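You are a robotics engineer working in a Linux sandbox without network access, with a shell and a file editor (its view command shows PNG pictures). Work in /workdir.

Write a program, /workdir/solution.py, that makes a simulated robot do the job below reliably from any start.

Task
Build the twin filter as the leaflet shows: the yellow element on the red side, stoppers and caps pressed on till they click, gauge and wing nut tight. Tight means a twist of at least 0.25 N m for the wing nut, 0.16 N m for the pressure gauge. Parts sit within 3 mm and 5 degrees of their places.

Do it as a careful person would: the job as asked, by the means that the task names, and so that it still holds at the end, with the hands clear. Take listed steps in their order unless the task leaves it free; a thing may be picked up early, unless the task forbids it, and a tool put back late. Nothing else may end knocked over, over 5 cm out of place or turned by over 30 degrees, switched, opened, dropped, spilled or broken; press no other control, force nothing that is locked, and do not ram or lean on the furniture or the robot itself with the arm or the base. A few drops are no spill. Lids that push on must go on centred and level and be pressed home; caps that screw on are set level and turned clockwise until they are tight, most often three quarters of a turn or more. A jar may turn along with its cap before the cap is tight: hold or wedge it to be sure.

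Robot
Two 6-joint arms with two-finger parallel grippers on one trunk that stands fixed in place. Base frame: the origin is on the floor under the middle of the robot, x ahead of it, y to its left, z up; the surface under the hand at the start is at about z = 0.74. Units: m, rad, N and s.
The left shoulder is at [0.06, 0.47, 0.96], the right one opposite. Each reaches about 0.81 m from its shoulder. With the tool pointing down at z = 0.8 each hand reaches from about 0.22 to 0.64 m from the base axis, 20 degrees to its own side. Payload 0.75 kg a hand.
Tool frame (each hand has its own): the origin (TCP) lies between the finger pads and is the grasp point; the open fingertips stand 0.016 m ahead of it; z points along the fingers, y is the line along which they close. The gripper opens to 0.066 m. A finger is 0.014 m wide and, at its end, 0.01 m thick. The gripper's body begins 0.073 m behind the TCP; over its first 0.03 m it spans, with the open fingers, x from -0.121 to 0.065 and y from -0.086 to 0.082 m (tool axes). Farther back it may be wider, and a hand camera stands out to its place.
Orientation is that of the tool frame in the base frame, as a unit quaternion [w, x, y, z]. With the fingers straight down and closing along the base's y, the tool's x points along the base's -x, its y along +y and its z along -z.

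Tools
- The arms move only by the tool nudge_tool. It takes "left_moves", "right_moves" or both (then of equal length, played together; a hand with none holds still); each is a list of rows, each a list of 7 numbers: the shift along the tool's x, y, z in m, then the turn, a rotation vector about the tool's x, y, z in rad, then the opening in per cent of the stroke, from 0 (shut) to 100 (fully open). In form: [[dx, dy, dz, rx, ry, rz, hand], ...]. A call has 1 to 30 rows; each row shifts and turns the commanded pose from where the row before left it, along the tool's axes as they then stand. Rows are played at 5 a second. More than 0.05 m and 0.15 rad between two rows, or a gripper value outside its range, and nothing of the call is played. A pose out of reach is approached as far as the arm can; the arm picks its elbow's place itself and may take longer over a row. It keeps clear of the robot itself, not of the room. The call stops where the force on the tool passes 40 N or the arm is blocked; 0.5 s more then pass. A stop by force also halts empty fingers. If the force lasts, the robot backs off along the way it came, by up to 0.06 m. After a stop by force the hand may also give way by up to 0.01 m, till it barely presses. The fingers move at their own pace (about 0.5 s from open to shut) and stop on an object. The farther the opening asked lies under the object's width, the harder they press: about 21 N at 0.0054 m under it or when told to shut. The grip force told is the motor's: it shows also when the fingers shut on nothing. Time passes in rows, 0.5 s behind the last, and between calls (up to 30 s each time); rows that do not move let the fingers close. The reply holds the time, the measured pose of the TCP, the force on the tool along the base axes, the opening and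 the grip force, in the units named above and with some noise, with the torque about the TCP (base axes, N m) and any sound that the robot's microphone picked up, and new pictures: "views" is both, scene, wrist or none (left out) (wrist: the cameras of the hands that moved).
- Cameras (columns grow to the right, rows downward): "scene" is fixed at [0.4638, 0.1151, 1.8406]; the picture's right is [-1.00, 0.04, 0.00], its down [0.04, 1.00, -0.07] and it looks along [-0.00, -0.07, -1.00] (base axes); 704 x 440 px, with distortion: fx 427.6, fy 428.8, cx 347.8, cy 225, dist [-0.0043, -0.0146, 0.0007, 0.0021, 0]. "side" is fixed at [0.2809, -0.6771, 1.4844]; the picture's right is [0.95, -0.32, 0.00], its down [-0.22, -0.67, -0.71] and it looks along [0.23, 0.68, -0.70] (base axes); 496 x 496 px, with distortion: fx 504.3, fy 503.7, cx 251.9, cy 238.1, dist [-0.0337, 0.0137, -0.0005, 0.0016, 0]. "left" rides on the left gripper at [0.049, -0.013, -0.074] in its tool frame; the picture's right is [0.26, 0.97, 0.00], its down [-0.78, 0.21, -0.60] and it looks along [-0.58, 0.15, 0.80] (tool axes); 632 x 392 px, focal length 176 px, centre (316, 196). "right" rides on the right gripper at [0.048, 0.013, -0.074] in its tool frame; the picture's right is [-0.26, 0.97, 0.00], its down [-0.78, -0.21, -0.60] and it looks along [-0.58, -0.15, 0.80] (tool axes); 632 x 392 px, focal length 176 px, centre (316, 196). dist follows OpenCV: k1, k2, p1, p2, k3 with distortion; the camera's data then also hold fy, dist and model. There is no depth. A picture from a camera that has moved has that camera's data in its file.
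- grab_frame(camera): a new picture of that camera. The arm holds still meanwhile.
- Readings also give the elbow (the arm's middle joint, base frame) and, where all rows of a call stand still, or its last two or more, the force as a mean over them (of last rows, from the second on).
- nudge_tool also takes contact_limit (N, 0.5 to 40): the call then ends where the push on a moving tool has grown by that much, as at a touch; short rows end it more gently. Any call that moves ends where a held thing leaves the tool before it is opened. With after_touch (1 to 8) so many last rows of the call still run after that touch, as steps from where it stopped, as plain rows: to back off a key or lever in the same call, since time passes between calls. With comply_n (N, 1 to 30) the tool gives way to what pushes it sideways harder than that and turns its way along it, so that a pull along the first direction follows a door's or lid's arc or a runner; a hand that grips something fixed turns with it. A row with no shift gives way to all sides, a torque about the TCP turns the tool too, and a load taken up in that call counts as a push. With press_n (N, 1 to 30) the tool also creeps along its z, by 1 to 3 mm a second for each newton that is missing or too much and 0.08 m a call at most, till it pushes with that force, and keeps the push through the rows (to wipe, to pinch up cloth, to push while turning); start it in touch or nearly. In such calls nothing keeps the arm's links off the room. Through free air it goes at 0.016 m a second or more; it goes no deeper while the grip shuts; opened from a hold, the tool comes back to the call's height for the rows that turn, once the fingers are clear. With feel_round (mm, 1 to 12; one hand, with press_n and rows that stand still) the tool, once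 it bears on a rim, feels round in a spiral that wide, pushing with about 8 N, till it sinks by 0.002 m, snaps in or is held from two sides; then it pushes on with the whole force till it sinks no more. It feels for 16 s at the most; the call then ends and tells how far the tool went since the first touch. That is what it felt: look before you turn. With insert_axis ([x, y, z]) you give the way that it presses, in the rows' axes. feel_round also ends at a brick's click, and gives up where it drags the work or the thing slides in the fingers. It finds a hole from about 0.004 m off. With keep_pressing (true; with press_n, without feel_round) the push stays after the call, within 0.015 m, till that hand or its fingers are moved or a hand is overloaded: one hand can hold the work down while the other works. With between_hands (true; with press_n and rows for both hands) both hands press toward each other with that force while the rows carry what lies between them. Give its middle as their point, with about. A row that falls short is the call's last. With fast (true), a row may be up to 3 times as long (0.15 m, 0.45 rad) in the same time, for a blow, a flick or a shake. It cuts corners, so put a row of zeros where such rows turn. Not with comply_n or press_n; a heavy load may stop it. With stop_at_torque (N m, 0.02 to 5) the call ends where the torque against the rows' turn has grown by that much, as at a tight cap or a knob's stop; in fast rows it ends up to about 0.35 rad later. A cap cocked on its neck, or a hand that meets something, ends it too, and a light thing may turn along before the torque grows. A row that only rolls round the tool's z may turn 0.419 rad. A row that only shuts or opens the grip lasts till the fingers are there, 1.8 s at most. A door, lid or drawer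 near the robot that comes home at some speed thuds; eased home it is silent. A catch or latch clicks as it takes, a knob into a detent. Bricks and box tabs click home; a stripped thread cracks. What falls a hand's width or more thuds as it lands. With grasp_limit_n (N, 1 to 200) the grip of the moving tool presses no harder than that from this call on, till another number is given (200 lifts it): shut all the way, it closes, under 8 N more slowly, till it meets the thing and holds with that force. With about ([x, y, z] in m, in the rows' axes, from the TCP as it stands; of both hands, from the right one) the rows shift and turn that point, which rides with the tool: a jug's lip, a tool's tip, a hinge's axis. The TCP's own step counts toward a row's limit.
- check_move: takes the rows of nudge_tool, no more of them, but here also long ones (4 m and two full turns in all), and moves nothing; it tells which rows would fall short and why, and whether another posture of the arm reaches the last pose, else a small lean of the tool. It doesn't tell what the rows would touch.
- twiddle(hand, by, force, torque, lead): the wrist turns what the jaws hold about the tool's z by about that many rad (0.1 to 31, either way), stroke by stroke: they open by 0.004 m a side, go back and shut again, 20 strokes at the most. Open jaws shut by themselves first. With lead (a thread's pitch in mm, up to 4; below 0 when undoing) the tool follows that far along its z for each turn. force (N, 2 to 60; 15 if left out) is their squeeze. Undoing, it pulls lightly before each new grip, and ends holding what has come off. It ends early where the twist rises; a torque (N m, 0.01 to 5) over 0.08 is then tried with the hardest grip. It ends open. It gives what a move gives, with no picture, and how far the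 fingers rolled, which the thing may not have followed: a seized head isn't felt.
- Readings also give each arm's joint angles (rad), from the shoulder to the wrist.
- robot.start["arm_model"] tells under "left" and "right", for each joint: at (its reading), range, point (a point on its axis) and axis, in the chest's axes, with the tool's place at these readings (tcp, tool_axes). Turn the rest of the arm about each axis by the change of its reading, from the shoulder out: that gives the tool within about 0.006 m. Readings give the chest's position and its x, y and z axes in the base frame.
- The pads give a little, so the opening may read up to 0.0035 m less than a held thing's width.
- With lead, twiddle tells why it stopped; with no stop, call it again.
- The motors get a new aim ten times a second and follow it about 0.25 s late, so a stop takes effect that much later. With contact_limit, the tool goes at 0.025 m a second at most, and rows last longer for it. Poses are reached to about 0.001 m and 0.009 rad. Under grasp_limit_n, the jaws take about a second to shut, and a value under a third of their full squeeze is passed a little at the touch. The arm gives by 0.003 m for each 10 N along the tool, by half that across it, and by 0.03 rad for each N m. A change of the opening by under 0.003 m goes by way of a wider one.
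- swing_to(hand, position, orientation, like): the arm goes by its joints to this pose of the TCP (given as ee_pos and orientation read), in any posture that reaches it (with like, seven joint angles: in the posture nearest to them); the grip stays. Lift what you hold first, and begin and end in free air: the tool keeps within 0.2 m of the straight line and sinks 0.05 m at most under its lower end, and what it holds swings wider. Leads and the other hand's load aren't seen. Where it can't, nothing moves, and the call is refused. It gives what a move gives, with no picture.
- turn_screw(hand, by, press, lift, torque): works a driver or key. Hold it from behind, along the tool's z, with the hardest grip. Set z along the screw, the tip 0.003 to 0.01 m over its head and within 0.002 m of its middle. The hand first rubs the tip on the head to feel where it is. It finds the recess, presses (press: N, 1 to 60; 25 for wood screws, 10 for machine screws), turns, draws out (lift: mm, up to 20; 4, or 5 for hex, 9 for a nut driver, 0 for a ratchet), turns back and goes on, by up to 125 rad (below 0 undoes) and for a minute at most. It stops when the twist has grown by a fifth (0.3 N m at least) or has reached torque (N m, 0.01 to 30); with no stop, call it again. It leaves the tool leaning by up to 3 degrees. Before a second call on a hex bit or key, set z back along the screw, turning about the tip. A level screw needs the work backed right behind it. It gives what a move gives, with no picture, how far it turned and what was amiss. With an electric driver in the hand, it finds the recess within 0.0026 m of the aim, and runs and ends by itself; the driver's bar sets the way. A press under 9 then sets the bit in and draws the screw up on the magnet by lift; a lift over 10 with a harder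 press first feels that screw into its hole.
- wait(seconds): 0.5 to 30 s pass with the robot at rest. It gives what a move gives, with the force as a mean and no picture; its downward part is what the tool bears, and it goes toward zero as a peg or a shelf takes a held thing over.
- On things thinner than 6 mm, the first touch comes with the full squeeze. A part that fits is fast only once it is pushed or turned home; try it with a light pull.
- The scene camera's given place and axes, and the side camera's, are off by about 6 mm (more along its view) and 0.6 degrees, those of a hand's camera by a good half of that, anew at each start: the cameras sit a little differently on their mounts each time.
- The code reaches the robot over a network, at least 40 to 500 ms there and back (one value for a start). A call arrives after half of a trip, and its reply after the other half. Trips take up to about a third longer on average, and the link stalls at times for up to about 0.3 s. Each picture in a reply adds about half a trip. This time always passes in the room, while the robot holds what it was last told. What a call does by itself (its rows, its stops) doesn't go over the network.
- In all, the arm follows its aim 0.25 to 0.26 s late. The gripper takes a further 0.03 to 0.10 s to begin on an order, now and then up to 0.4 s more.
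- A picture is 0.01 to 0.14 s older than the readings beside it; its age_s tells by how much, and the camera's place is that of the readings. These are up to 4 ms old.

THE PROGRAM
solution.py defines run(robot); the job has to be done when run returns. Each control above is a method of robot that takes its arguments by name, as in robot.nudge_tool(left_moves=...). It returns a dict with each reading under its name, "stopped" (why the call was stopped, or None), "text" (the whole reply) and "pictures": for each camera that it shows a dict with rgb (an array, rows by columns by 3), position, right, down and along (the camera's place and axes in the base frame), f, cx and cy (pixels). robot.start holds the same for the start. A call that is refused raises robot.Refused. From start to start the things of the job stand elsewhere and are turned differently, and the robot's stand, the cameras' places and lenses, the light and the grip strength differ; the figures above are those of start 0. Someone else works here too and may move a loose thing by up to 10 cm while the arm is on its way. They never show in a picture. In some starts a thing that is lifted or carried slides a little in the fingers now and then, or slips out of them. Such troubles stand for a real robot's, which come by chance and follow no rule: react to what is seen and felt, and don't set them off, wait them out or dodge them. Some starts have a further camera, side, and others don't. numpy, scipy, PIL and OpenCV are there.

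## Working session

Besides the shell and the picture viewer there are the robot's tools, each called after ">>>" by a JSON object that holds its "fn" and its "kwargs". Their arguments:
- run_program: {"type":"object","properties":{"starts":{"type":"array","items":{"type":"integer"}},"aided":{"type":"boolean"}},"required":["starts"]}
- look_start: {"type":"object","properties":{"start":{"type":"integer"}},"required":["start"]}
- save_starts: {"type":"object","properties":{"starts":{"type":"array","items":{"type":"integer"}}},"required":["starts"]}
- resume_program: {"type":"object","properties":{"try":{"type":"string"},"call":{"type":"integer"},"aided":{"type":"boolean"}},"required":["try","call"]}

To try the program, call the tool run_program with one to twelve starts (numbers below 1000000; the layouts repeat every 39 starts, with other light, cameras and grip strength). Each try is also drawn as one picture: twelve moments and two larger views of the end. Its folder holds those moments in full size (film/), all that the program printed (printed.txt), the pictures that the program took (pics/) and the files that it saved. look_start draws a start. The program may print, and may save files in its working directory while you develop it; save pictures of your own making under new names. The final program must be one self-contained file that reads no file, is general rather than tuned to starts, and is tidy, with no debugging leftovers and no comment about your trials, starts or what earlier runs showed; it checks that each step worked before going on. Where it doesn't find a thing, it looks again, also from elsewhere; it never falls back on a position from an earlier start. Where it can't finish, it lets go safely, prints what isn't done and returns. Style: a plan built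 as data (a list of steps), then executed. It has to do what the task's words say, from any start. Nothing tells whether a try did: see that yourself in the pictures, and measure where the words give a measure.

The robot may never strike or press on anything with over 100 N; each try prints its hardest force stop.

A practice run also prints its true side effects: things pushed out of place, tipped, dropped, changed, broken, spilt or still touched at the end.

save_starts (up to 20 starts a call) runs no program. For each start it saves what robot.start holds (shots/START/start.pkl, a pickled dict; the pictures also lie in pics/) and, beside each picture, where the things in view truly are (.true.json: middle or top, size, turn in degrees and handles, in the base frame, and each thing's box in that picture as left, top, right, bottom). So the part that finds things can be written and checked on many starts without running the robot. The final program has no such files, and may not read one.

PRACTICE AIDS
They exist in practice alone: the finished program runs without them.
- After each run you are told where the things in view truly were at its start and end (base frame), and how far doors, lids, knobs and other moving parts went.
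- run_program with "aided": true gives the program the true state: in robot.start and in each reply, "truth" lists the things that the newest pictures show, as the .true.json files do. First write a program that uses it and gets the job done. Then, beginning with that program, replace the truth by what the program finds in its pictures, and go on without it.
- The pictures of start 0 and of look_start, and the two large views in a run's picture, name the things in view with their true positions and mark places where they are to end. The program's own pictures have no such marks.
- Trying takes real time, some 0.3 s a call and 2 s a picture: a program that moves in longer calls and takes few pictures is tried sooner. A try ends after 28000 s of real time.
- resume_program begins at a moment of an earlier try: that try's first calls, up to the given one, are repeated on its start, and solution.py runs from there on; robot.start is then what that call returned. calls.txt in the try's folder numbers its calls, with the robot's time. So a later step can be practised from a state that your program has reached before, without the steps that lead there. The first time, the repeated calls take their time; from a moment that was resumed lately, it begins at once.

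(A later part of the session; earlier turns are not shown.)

View /workdir/tmp/c.png

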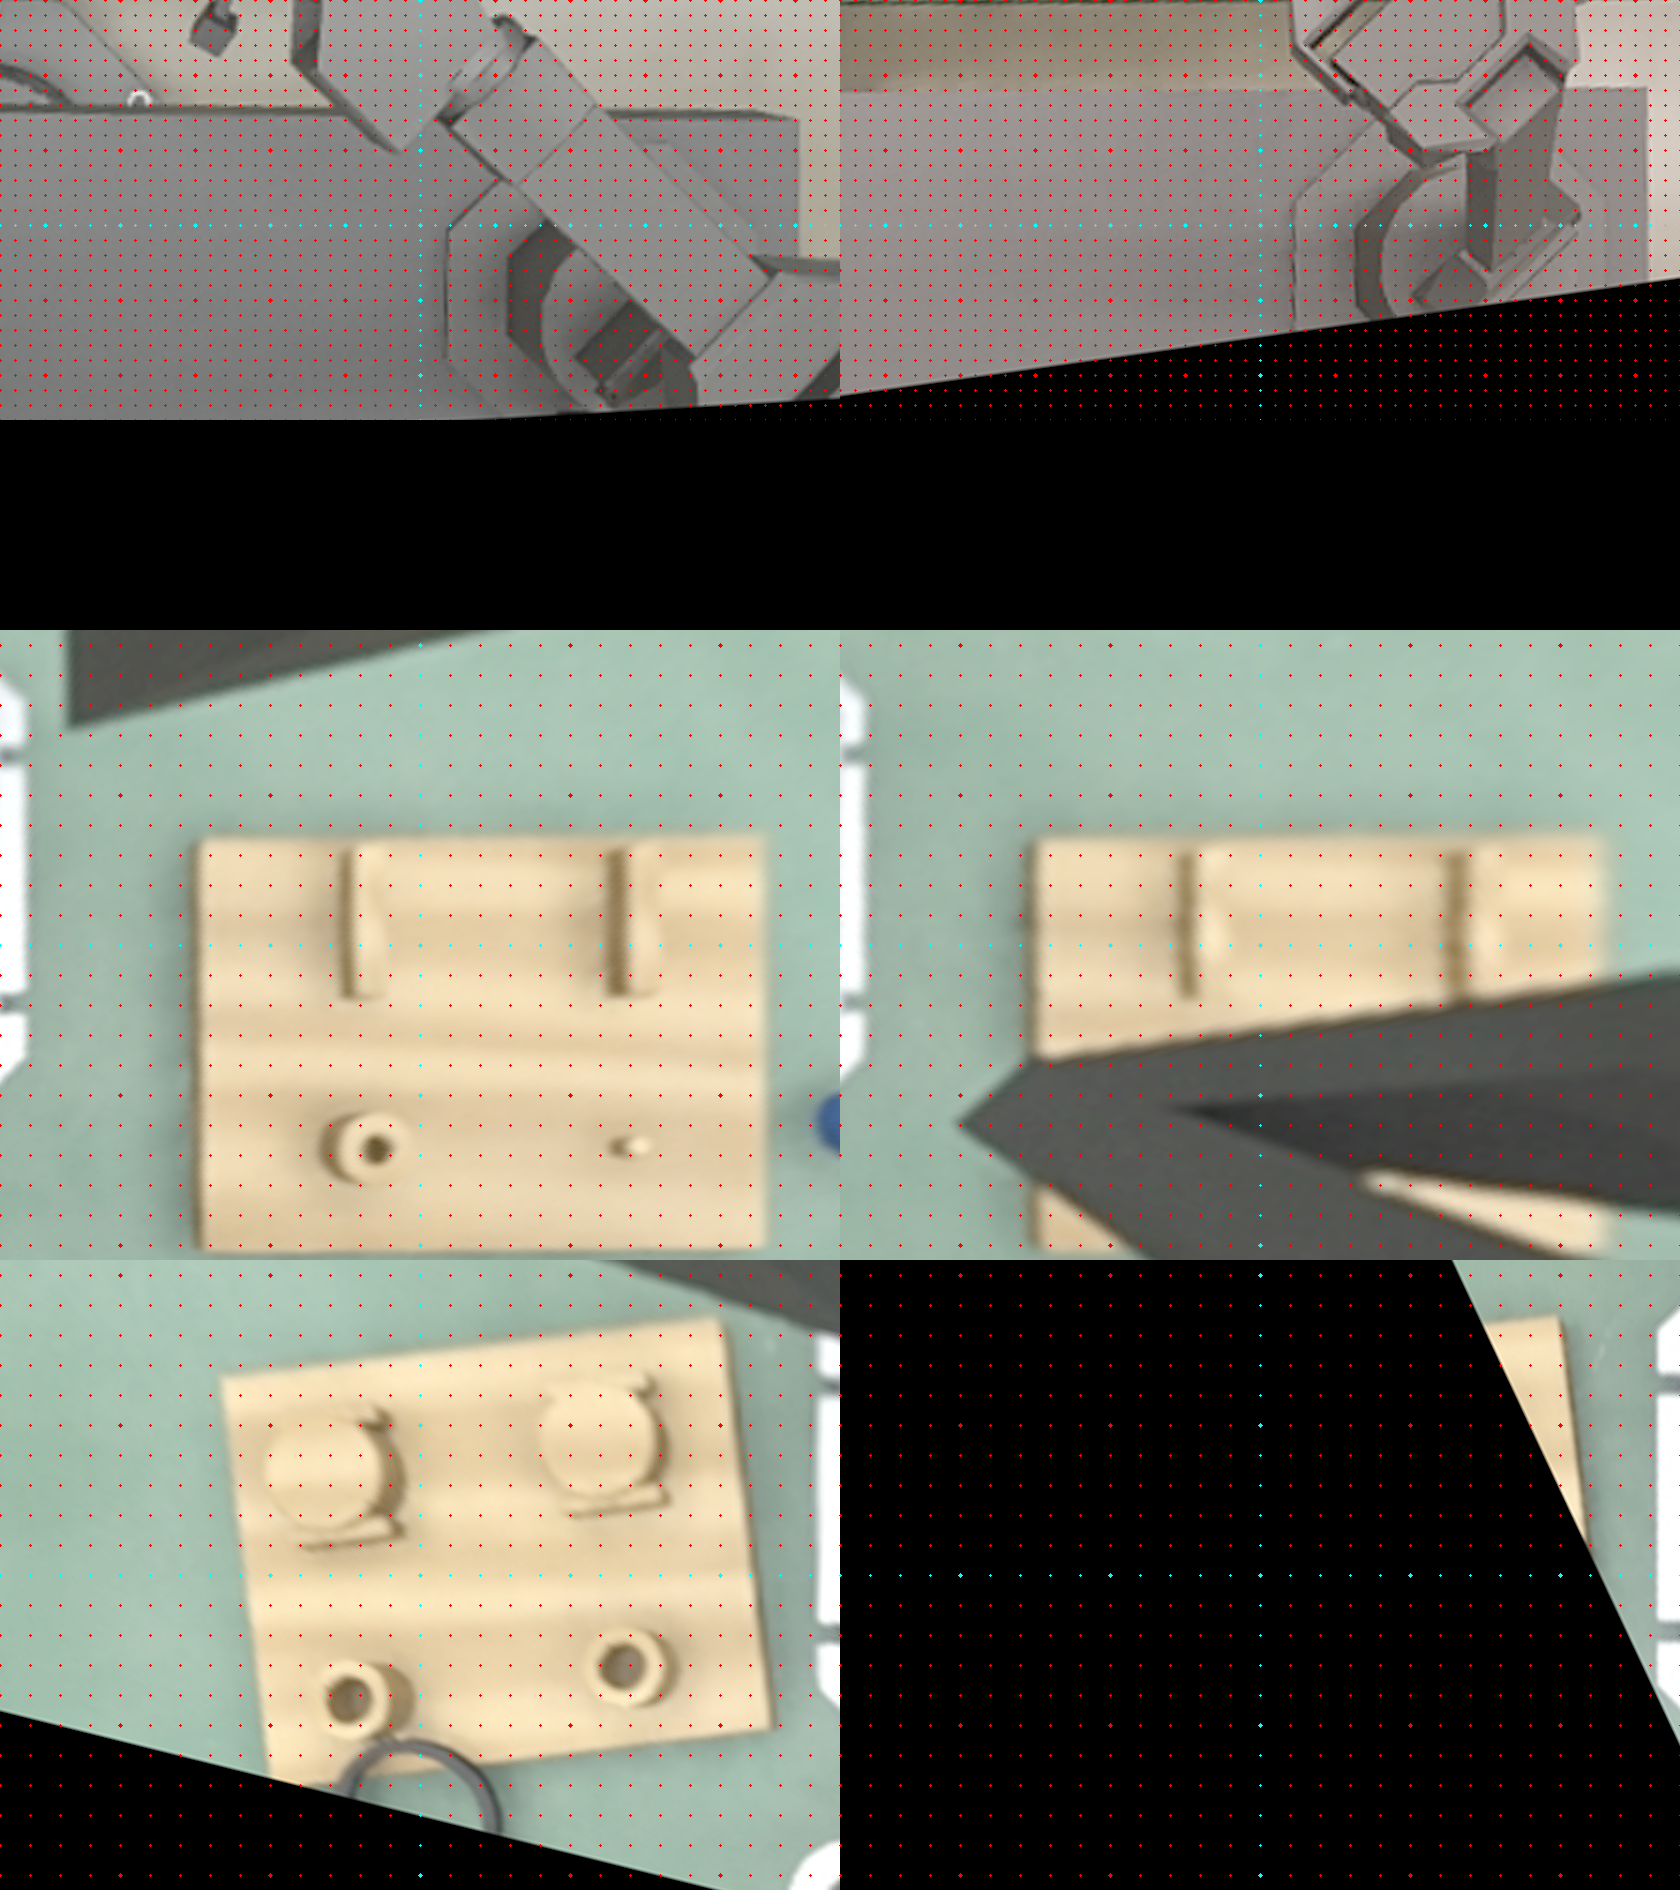

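```bash
cd /workdir && ls -la . src dev tmp runs | head -120
```

```text
.:
total 44
drwxr-xr-x  9 agent agent 4096 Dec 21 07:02 .
drwxr-xr-x 22 root  root  4096 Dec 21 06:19 ..
drwxr-xr-x  3 agent agent 4096 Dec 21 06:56 dev
drwxr-xr-x  2 agent agent 4096 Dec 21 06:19 pics
drwxr-xr-x  5 agent agent 4096 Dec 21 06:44 runs
drwxr-xr-x 42 agent agent 4096 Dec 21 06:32 shots
-rw-r--r--  1 agent agent 1463 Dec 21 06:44 solution.py
drwxr-xr-x  2 agent agent 4096 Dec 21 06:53 src
drwxr-xr-x  3 agent agent 4096 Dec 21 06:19 start0
drwxr-xr-x  2 agent agent 4096 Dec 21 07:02 tmp

dev:
total 28
drwxr-xr-x 3 agent agent 4096 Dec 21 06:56 .
drwxr-xr-x 9 agent agent 4096 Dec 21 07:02 ..
drwxr-xr-x 2 agent agent 4096 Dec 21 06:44 __pycache__
-rw-r--r-- 1 agent agent 2025 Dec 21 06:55 ba.py
-rw-r--r-- 1 agent agent 1293 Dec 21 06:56 common.py
-rw-r--r-- 1 agent agent 2122 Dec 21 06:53 view.py
-rw-r--r-- 1 agent agent 3745 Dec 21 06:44 x0.py

runs:
total 20
drwxr-xr-x 5 agent agent 4096 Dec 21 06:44 .
drwxr-xr-x 9 agent agent 4096 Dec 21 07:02 ..
drwxr-xr-x 4 agent agent 4096 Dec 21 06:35 003_start3
drwxr-xr-x 4 agent agent 4096 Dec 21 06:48 005_start37
drwxr-xr-x 4 agent agent 4096 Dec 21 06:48 005_start9

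src:
total 32
drwxr-xr-x 2 agent agent  4096 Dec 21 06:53 .
drwxr-xr-x 9 agent agent  4096 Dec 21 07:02 ..
-rw-r--r-- 1 agent agent  2637 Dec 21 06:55 a_geometry.py
-rw-r--r-- 1 agent agent  6083 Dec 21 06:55 b_shapes.py
-rw-r--r-- 1 agent agent 10280 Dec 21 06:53 d_fitting.py

tmp:
total 16968
drwxr-xr-x 2 agent agent    4096 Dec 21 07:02 .
drwxr-xr-x 9 agent agent    4096 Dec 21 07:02 ..
-rw-r--r-- 1 agent agent 1808454 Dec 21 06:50 a.png
-rw-r--r-- 1 agent agent 1206865 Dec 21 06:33 b.png
-rw-r--r-- 1 agent agent     410 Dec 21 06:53 base0.py
-rw-r--r-- 1 agent agent    8356 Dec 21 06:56 base1.pkl
-rw-r--r-- 1 agent agent    2097 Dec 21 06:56 base1.py
-rw-r--r-- 1 agent agent    8585 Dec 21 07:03 base2.pkl
-rw-r--r-- 1 agent agent    3469 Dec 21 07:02 base2.py
-rw-r--r-- 1 agent agent 1657220 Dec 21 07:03 c.png
-rw-r--r-- 1 agent agent    1714 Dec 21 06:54 fing.py
-rw-r--r-- 1 agent agent    1739 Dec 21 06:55 fing2.py
-rw-r--r-- 1 agent agent    1071 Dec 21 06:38 fk.py
-rw-r--r-- 1 agent agent    1003 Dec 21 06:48 fr.py
-rw-r--r-- 1 agent agent 3166864 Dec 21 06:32 m0.png
-rw-r--r-- 1 agent agent 3123663 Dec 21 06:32 m1.png
-rw-r--r-- 1 agent agent 3159288 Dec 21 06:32 m2.png
-rw-r--r-- 1 agent agent 3167957 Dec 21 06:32 m3.png
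-rw-r--r-- 1 agent agent     373 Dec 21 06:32 mont.py
-rw-r--r-- 1 agent agent     311 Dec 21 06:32 up.py
```

```bash
cd /workdir && cat src/a_geometry.py src/b_shapes.py src/d_fitting.py
```

```text
import math
from dataclasses import dataclass, field
from functools import lru_cache

import cv2
import numpy as np
from scipy.spatial import ConvexHull
from scipy.spatial.transform import Rotation

MM = 0.001
DEG = math.pi / 180
UP = np.array([0.0, 0.0, 1.0])
TABLE = 0.74
SIDES = ("left", "right")


# ---------------------------------------------------------------- rigid motions

def rot(vector):
    return cv2.Rodrigues(np.asarray(vector, float).reshape(3, 1))[0]


def rotvec(matrix):
    return Rotation.from_matrix(matrix).as_rotvec()


def rot_y(angle):
    c, s = math.cos(angle), math.sin(angle)
    return np.array([[c, 0, s], [0, 1, 0], [-s, 0, c]])


def rot_z(angle):
    c, s = math.cos(angle), math.sin(angle)
    return np.array([[c, -s, 0], [s, c, 0], [0, 0, 1]])


def frame(origin=(0, 0, 0), axes=None):
    pose = np.eye(4)
    pose[:3, 3] = origin
    if axes is not None:
        pose[:3, :3] = axes
    return pose


def inverse(pose):
    return frame(-pose[:3, :3].T @ pose[:3, 3], pose[:3, :3].T)


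def apply(pose, points):
    return np.asarray(points, float) @ pose[:3, :3].T + pose[:3, 3]


def shifted(pose, shift):
    return frame(pose[:3, 3] + shift, pose[:3, :3])


def nudged(pose, twist):
    """The pose shifted by twist[:3] and turned about its own origin by twist[3:]."""
    return frame(pose[:3, 3] + twist[:3], rot(twist[3:]) @ pose[:3, :3])


def offset(start, end):
    """The twist that takes start to end, see nudged."""
    return np.r_[end[:3, 3] - start[:3, 3], rotvec(end[:3, :3] @ start[:3, :3].T)]


def norm(vector):
    return float(np.linalg.norm(vector))


def unit(vector):
    return np.asarray(vector, float) / max(norm(vector), 1e-12)


def skew(v):
    return np.array([[0, -v[2], v[1]], [v[2], 0, -v[0]], [-v[1], v[0], 0.0]])


def lever(arm):
    """Maps a twist about one point to the same motion about a point that lies arm away."""
    matrix = np.eye(6)
    matrix[:3, 3:] = -skew(arm)
    return matrix


def turn_between(start, end):
    """The smallest turn, as a rotation vector, that takes one direction to the other."""
    axis = np.cross(start, end)
    return unit(axis) * math.atan2(norm(axis), float(np.dot(start, end)))


def wrap(angle, period=2 * math.pi):
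    return (angle + period / 2) % period - period / 2


def heading(vector):
    return math.atan2(vector[1], vector[0])


def tilt(pose):
    return math.acos(max(-1.0, min(1.0, pose[2, 2])))


def spread(shift, turn):
    """The covariance of a twist, from standard deviations in mm and degrees."""
    return np.diag(np.r_[np.broadcast_to(shift, 3) * MM, np.broadcast_to(turn, 3) * DEG] ** 2)
from a_geometry import *  #dev


# ---------------------------------------------------------------- shapes

class Shape:
    """A body of upright round and convex pieces. Sizes are given in mm.

    rounds: (x, y, radius, bore radius, bottom, top); slabs: (outline, bottom, top), the
    outline counter-clockwise; marks: polylines that show as edges but hide nothing;
    lumps: corner lists of convex pieces that hide but show no edges.
    """

    def __init__(self, rounds=(), slabs=(), marks=(), lumps=(), pitch=3.0):
        self.rounds = np.array(rounds, float).reshape(-1, 6) * MM
        self.slabs = [(np.array(outline, float) * MM, low * MM, high * MM) for outline, low, high in slabs]
        self.pitch = pitch * MM
        lines, circles = [np.array(mark, float) * MM for mark in marks], []
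        for outline, low, high in self.slabs:
            loop = np.vstack([outline, outline[:1]])
            lines += [np.c_[loop, np.full(len(loop), z)] for z in (low, high)]
            lines += [np.array([[x, y, low], [x, y, high]]) for x, y in outline if high - low > 2 * self.pitch]
        for x, y, radius, bore, low, high in self.rounds:
            heights = (low, high) if high - low > 1.5 * MM else (high,)
            circles += [(x, y, r, z) for r in (radius, bore) if r > 0 for z in heights]
        samples = [self.along(a, b) for line in lines for a, b in zip(line, line[1:])]
        samples += [self.around(*circle) for circle in circles]
        self.points = np.vstack([points for points, _ in samples])
        self.tangents = np.vstack([tangents for _, tangents in samples])
        self.low, self.high = self.points.min(0), self.points.max(0)
        self.middle = (self.low + self.high) / 2
        self.reach = float(np.linalg.norm(self.points - self.middle, axis=1).max())
        self.lumps = [np.array(lump, float) * MM for lump in lumps]
        hulls = [np.unique(ConvexHull(lump).equations.round(7), axis=0) for lump in self.lumps]
        self.planes = [self.faces(*slab) for slab in self.slabs] + [(hull[:, :3], -hull[:, 3]) for hull in hulls]

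    def along(self, start, end):
        count = max(1, int(norm(end - start) / self.pitch / 1.5))
        share = (np.arange(count)[:, None] + 0.5) / count
        return start + share * (end - start), np.tile(unit(end - start), (count, 1))

    def around(self, x, y, radius, z):
        count = max(12, int(2 * math.pi * radius / self.pitch))
        angle = np.arange(count) * 2 * math.pi / count
        cos, sin = np.cos(angle), np.sin(angle)
        return np.c_[x + radius * cos, y + radius * sin, np.full(count, z)], np.c_[-sin, cos, 0 * cos]

    @staticmethod
    def faces(outline, low, high):
        side = np.roll(outline, -1, 0) - outline
        normals = np.c_[side[:, 1], -side[:, 0], np.zeros(len(side))] / np.linalg.norm(side, axis=1)[:, None]
        return np.vstack([normals, UP, -UP]), np.r_[(normals[:, :2] * outline).sum(1), high, -low]

    def edges(self, eye):
        """Points and tangents of all edges, the round pieces' outlines from this eye included."""
        points, tangents = [self.points], [self.tangents]
        for x, y, radius, _, low, high in self.rounds:
            if high - low < 3.5 * MM:
                continue
            away = eye[:2] - (x, y)
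            half = math.acos(min(1.0, radius / max(norm(away), 1e-6)))
            for angle in (heading(away) - half, heading(away) + half):
                foot = np.array([x + radius * math.cos(angle), y + radius * math.sin(angle), low])
                line = self.along(foot, foot + UP * (high - low))
                points.append(line[0])
                tangents.append(line[1])
        return np.vstack(points), np.vstack(tangents)

    def hides(self, points, eye, grow=-0.3 * MM):
        """Which of the points the body, grown by that much, hides from the eye."""
        ray = eye - points
        ray = np.where(np.abs(ray) < 1e-9, 1e-9, ray)
        hidden = np.zeros(len(points), bool)
        for normals, limits in self.planes:
            rate = ray @ normals.T
            step = (limits + grow - points @ normals.T) / np.where(np.abs(rate) < 1e-12, 1e-12, rate)
            enter = np.where(rate < 0, step, 0).max(1).clip(0)
            hidden |= np.where(rate >= 0, step, 1).min(1) > enter
        if len(self.rounds):
            x, y, radius, bore, low, high = self.rounds.T[:, :, None]
            dx, dy = points[:, 0] - x, points[:, 1] - y
            flat = ray[:, 0] ** 2 + ray[:, 1] ** 2
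            nearest = -(dx * ray[:, 0] + dy * ray[:, 1]) / flat
            miss = (dx ** 2 + dy ** 2) / flat - nearest ** 2
            outer = np.sqrt(((radius + grow) ** 2 / flat - miss).clip(0))
            inner = np.sqrt((((bore > 0) * (bore - grow).clip(0)) ** 2 / flat - miss).clip(0))
            bottom, top = (low - grow - points[:, 2]) / ray[:, 2], (high + grow - points[:, 2]) / ray[:, 2]
            enter = np.maximum(np.minimum(bottom, top), nearest - outer).clip(0)
            leave = np.minimum(np.maximum(bottom, top), nearest + outer).clip(None, 1)
            hidden |= ((leave > enter) & ((enter < nearest - inner) | (leave > nearest + inner))).any(0)
        return hidden

    def distance(self, points):
        """How far each point lies from the body, bores counted as filled; below 0 inside."""
        best = np.full(len(points), 1.0)
        for normals, limits in self.planes:
            best = np.minimum(best, (points @ normals.T - limits).max(1))
        for x, y, radius, _, low, high in self.rounds:
            side = np.hypot(points[:, 0] - x, points[:, 1] - y) - radius
            end = np.maximum(low - points[:, 2], points[:, 2] - high)
            best = np.minimum(best, np.hypot(side.clip(0), end.clip(0)) + np.maximum(side, end).clip(None, 0))
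        return best


def box(x0, x1, y0, y1, corner=0.0):
    if not corner:
        return [(x0, y0), (x1, y0), (x1, y1), (x0, y1)]
    c = corner
    return [(x0 + c, y0), (x1 - c, y0), (x1, y0 + c), (x1, y1 - c),
            (x1 - c, y1), (x0 + c, y1), (x0, y1 - c), (x0, y0 + c)]
from b_shapes import *  #dev


# ---------------------------------------------------------------- pictures and edge fitting

class Picture:
    """One camera picture, made a plain pinhole view, with its edge maps."""

    BINS = 8

    def __init__(self, data):
        self.rgb = np.ascontiguousarray(data["rgb"])
        self.focal = np.array([data["f"], data.get("fy", data["f"])], float)
        self.centre = np.array([data["cx"], data["cy"]], float) - 0.5
        if "dist" in data:
            matrix = np.array([[self.focal[0], 0, self.centre[0]], [0, self.focal[1], self.centre[1]], [0, 0, 1]])
            self.rgb = cv2.undistort(self.rgb, matrix, np.array(data["dist"], float))
        axes = np.array([data["right"], data["down"], data["along"]], float).T
        self.pose = frame(data["position"], Rotation.from_matrix(axes).as_matrix())
        self.height, self.width = self.rgb.shape[:2]
        self.blind = np.zeros((self.height, self.width), bool)
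        self.tones = self.to_tones(self.rgb)
        self.maps = {}

    @staticmethod
    def to_tones(rgb):
        """Brightness and two colour differences, scaled so that like steps count alike."""
        red, green, blue = np.moveaxis(np.sqrt(rgb.astype(np.float32) + 12) * 16, -1, 0)
        tones = np.dstack([(red + green + blue) / 3, (red - green) * 0.8, (red + green - 2 * blue) * 0.4])
        return cv2.GaussianBlur(tones, (0, 0), 0.6)

    def pixels(self, local):
        """Pixels of points given in the camera's own frame."""
        return local[..., :2] / local[..., 2:].clip(5 * MM) * self.focal + self.centre

    def project(self, points):
        return self.pixels(apply(inverse(self.pose), points))

    def rays(self, pixels):
        flat = (np.asarray(pixels, float) - self.centre) / self.focal
        return np.concatenate([flat, np.ones(flat.shape[:-1] + (1,))], -1) @ self.pose[:3, :3].T

    def on_level(self, pixels, z):
        rays = self.rays(pixels)
        return self.pose[:3, 3] + rays * (z - self.pose[2, 3]) / rays[..., 2:].clip(None, -1e-3)

    def shows(self, pixels, margin=3):
        column, row = np.round(pixels).astype(int).T
        inside = (column >= margin) & (column < self.width - margin) & (row >= margin) & (row < self.height - margin)
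        return inside & ~self.blind[row.clip(0, self.height - 1), column.clip(0, self.width - 1)]

    def edge_map(self, slack):
        """For each edge direction, how well an edge within slack pixels agrees with it."""
        if not self.maps:
            gx, gy = (cv2.Sobel(self.tones, cv2.CV_32F, *order, scale=1 / 8) for order in ((1, 0), (0, 1)))
            xx, yy, xy = (gx * gx).sum(2), (gy * gy).sum(2), (gx * gy).sum(2)
            power = np.hypot(xx - yy, 2 * xy)
            local = cv2.blur(power, (7, 7))
            strength = power / (power + 0.7 * local + 9) * ~self.blind
            self.maps[0] = np.array([
                strength * (((xx - yy) * math.cos(a) + 2 * xy * math.sin(a)) / (power + 1e-6)).clip(0) ** 3
                for a in np.arange(self.BINS) * 2 * math.pi / self.BINS], np.float32)
        if slack not in self.maps:
            kernel = cv2.getStructuringElement(cv2.MORPH_ELLIPSE, (2 * slack + 1,) * 2)
            wide = np.array([cv2.GaussianBlur(cv2.dilate(m, kernel), (0, 0), 0.6 * slack) for m in self.maps[0]])
            self.maps[slack] = wide - 0.5 * np.array([cv2.blur(m, (25, 25)) for m in wide])
        return self.maps[slack]

    def edge_peaks(self, pixels, normals, span):
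        """Offsets and weights of the edges that cross each normal within span pixels."""
        steps = np.arange(-span - 1, span + 1.01, 0.5)
        line = pixels[:, None] + steps[:, None] * normals[:, None]
        across = normals[:, None, ::-1] * (1, -1)
        profile = sum(cv2.remap(self.tones, (line + side * across).astype(np.float32), None, cv2.INTER_LINEAR,
                                borderMode=cv2.BORDER_REPLICATE) for side in (-1, 0, 1)) / 3
        slope = np.linalg.norm(profile[:, 2:] - profile[:, :-2], axis=2)
        before, here, after = slope[:, :-2], slope[:, 1:-1], slope[:, 2:]
        bend = (2 * here - before - after).clip(1e-6)
        offsets = steps[2:-2] + 0.25 * ((after - before) / bend).clip(-1, 1)
        weights = here ** 2 / (here ** 2 + 25 + 0.1 * slope.max(1, keepdims=True) ** 2)
        weights = weights * ((here > before) & (here >= after))
        best = np.argsort(-weights, axis=1)[:, :4]
        return np.take_along_axis(offsets, best, 1), np.take_along_axis(weights, best, 1)


@dataclass
class Fit:
    """A fitted pose, its covariance, the share of edge points found and how many were in view."""
    pose: np.ndarray
    cov: np.ndarray
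    score: float
    count: int
    surprise: float = 0.0

    def merit(self):
        return (self.score - 0.3) * math.sqrt(self.count) - 0.03 * self.surprise


def visible_edges(picture, shape, pose, others=()):
    """The shape's edge points (turned, about its origin) in sight, with their pixels and normals."""
    eye = picture.pose[:3, 3]
    local_eye = apply(inverse(pose), eye)
    points, tangents = shape.edges(local_eye)
    to_camera = inverse(picture.pose) @ pose
    seen = apply(to_camera, points)
    pixels = picture.pixels(seen)
    keep = np.flatnonzero((seen[:, 2] > 0.015) & picture.shows(pixels))
    keep = keep[~shape.hides(points[keep], local_eye)]
    for other, other_pose in others:
        back = inverse(other_pose)
        keep = keep[~other.hides(apply(back @ pose, points[keep]), apply(back, eye), 1.0 * MM)]
    flow = picture.pixels(apply(to_camera, points[keep] + tangents[keep] * MM)) - pixels[keep]
    normals = flow[:, ::-1] * (1, -1) / np.linalg.norm(flow, axis=1, keepdims=True).clip(1e-9)
    return points[keep] @ pose[:3, :3].T, pixels[keep], normals, keep


def pixel_rates(picture, pose, arms):
    """How the pixels of points at arms from the pose's origin move with a twist: (n, 2, 6)."""
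    axes = picture.pose[:3, :3]
    local = (arms + pose[:3, 3] - picture.pose[:3, 3]) @ axes
    depth = local[:, 2, None, None]
    shift = (axes.T[:2] - (local[:, :2, None] / depth) * axes.T[2]) / depth * picture.focal[:, None]
    return np.concatenate([shift, np.cross(arms[:, None], shift)], 2)


def refine(pictures, shape, pose, prior, cov, others=(), blurs=(2.5, 1.5, 0.9, 0.6)):
    """Pulls the shape's edges onto the pictures' edges, held by a prior pose with covariance."""
    stiffness = np.linalg.inv(cov)
    firmness, score, count = stiffness, 0.0, 0
    for blur in blurs:
        rows, offsets, weights = [], [], []
        for picture in pictures:
            arms, pixels, normals, _ = visible_edges(picture, shape, pose, others)
            if len(arms):
                rows.append(np.einsum("ni,nij->nj", normals, pixel_rates(picture, pose, arms)))
                peaks = picture.edge_peaks(pixels, normals, math.ceil(2 * blur + 1))
                offsets.append(peaks[0])
                weights.append(peaks[1])
        if sum(map(len, rows)) < 8:
            return Fit(pose, cov, 0.0, 0)
        rows, offsets, weights = np.vstack(rows), np.vstack(offsets), np.vstack(weights)
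        count, twist, pull = len(rows), np.zeros(6), offset(pose, prior)
        trust = min(1.0, math.sqrt(60 / count)) / max(blur, 0.8) ** 2
        for _ in range(4):
            match = weights * np.exp(-0.5 * ((offsets - (rows @ twist)[:, None]) / blur) ** 2)
            share = match / (match.sum(1, keepdims=True) + 0.2)
            firmness = stiffness + trust * (rows.T * share.sum(1)) @ rows
            twist = np.linalg.solve(firmness, trust * rows.T @ (share * offsets).sum(1) + stiffness @ pull)
        score = float((weights * np.exp(-0.5 * (offsets - (rows @ twist)[:, None]) ** 2 / 0.8)).max(1).mean())
        pose = nudged(pose, twist)
    error = offset(prior, pose)
    return Fit(pose, np.linalg.inv(firmness), score, count, float(error @ stiffness @ error))


def likely_poses(picture, shape, prior, cov, others=(), keep=4, tries=1500):
    """Tries many poses around the prior against the edge maps; gives the best that differ."""
    arms, _, normals, _ = visible_edges(picture, shape, prior, others)
    if len(arms) < 8:
        return [prior]
    rng = np.random.default_rng(len(arms))
    chosen = rng.permutation(len(arms))[:160]
    arms, normals = arms[chosen], normals[chosen]
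    bins = np.round(np.arctan2(normals[:, 1], normals[:, 0]) / math.pi * picture.BINS).astype(int) % picture.BINS
    root, axes = np.linalg.cholesky(cov), picture.pose[:3, :3]
    origin = prior[:3, 3] - picture.pose[:3, 3]

    def rate(draws, slack):
        twists = draws @ root.T
        turns = Rotation.from_rotvec(twists[:, 3:]).as_matrix()
        local = arms @ (turns.transpose(0, 2, 1) @ axes) + ((origin + twists[:, :3]) @ axes)[:, None]
        pixels = picture.pixels(local)
        column = (pixels[..., 0] + 0.5).astype(int).clip(0, picture.width - 1)
        row = (pixels[..., 1] + 0.5).astype(int).clip(0, picture.height - 1)
        return picture.edge_map(slack)[bins, row, column].mean(1) - 0.003 * (draws ** 2).sum(1), pixels

    rates = pixel_rates(picture, prior, arms) @ root
    gains, ways = np.linalg.eigh(np.einsum("nij,nik->jk", rates, rates) / len(arms))
    draws = np.vstack([np.zeros(6), rng.normal(size=(tries, 6))])
    for slack, jitter in ((3, 2.5), (3, 1.5), (1, 0.8)):
        best = draws[np.argsort(-rate(draws, slack)[0])[:40]]
        steps = np.minimum(0.5, jitter / np.sqrt(gains.clip(1e-9))) / 1.5
        draws = np.vstack([best, np.repeat(best, 12, 0) + (rng.normal(size=(len(best) * 12, 6)) * steps) @ ways.T])
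    scores, pixels = rate(draws, 1)
    found = []
    for index in np.argsort(-scores)[:200]:
        if all(np.abs(pixels[index] - pixels[other]).mean() > 1.5 for other in found):
            found.append(index)
            if len(found) == keep:
                break
    return [nudged(prior, root @ draws[index]) for index in found]


def locate(picture, shape, prior, cov, others=(), keep=3, tries=1500):
    """The best fit of the shape near the prior pose."""
    starts = likely_poses(picture, shape, prior, cov, others, keep, tries)
    return max((refine([picture], shape, start, prior, cov, others) for start in starts), key=Fit.merit)
```

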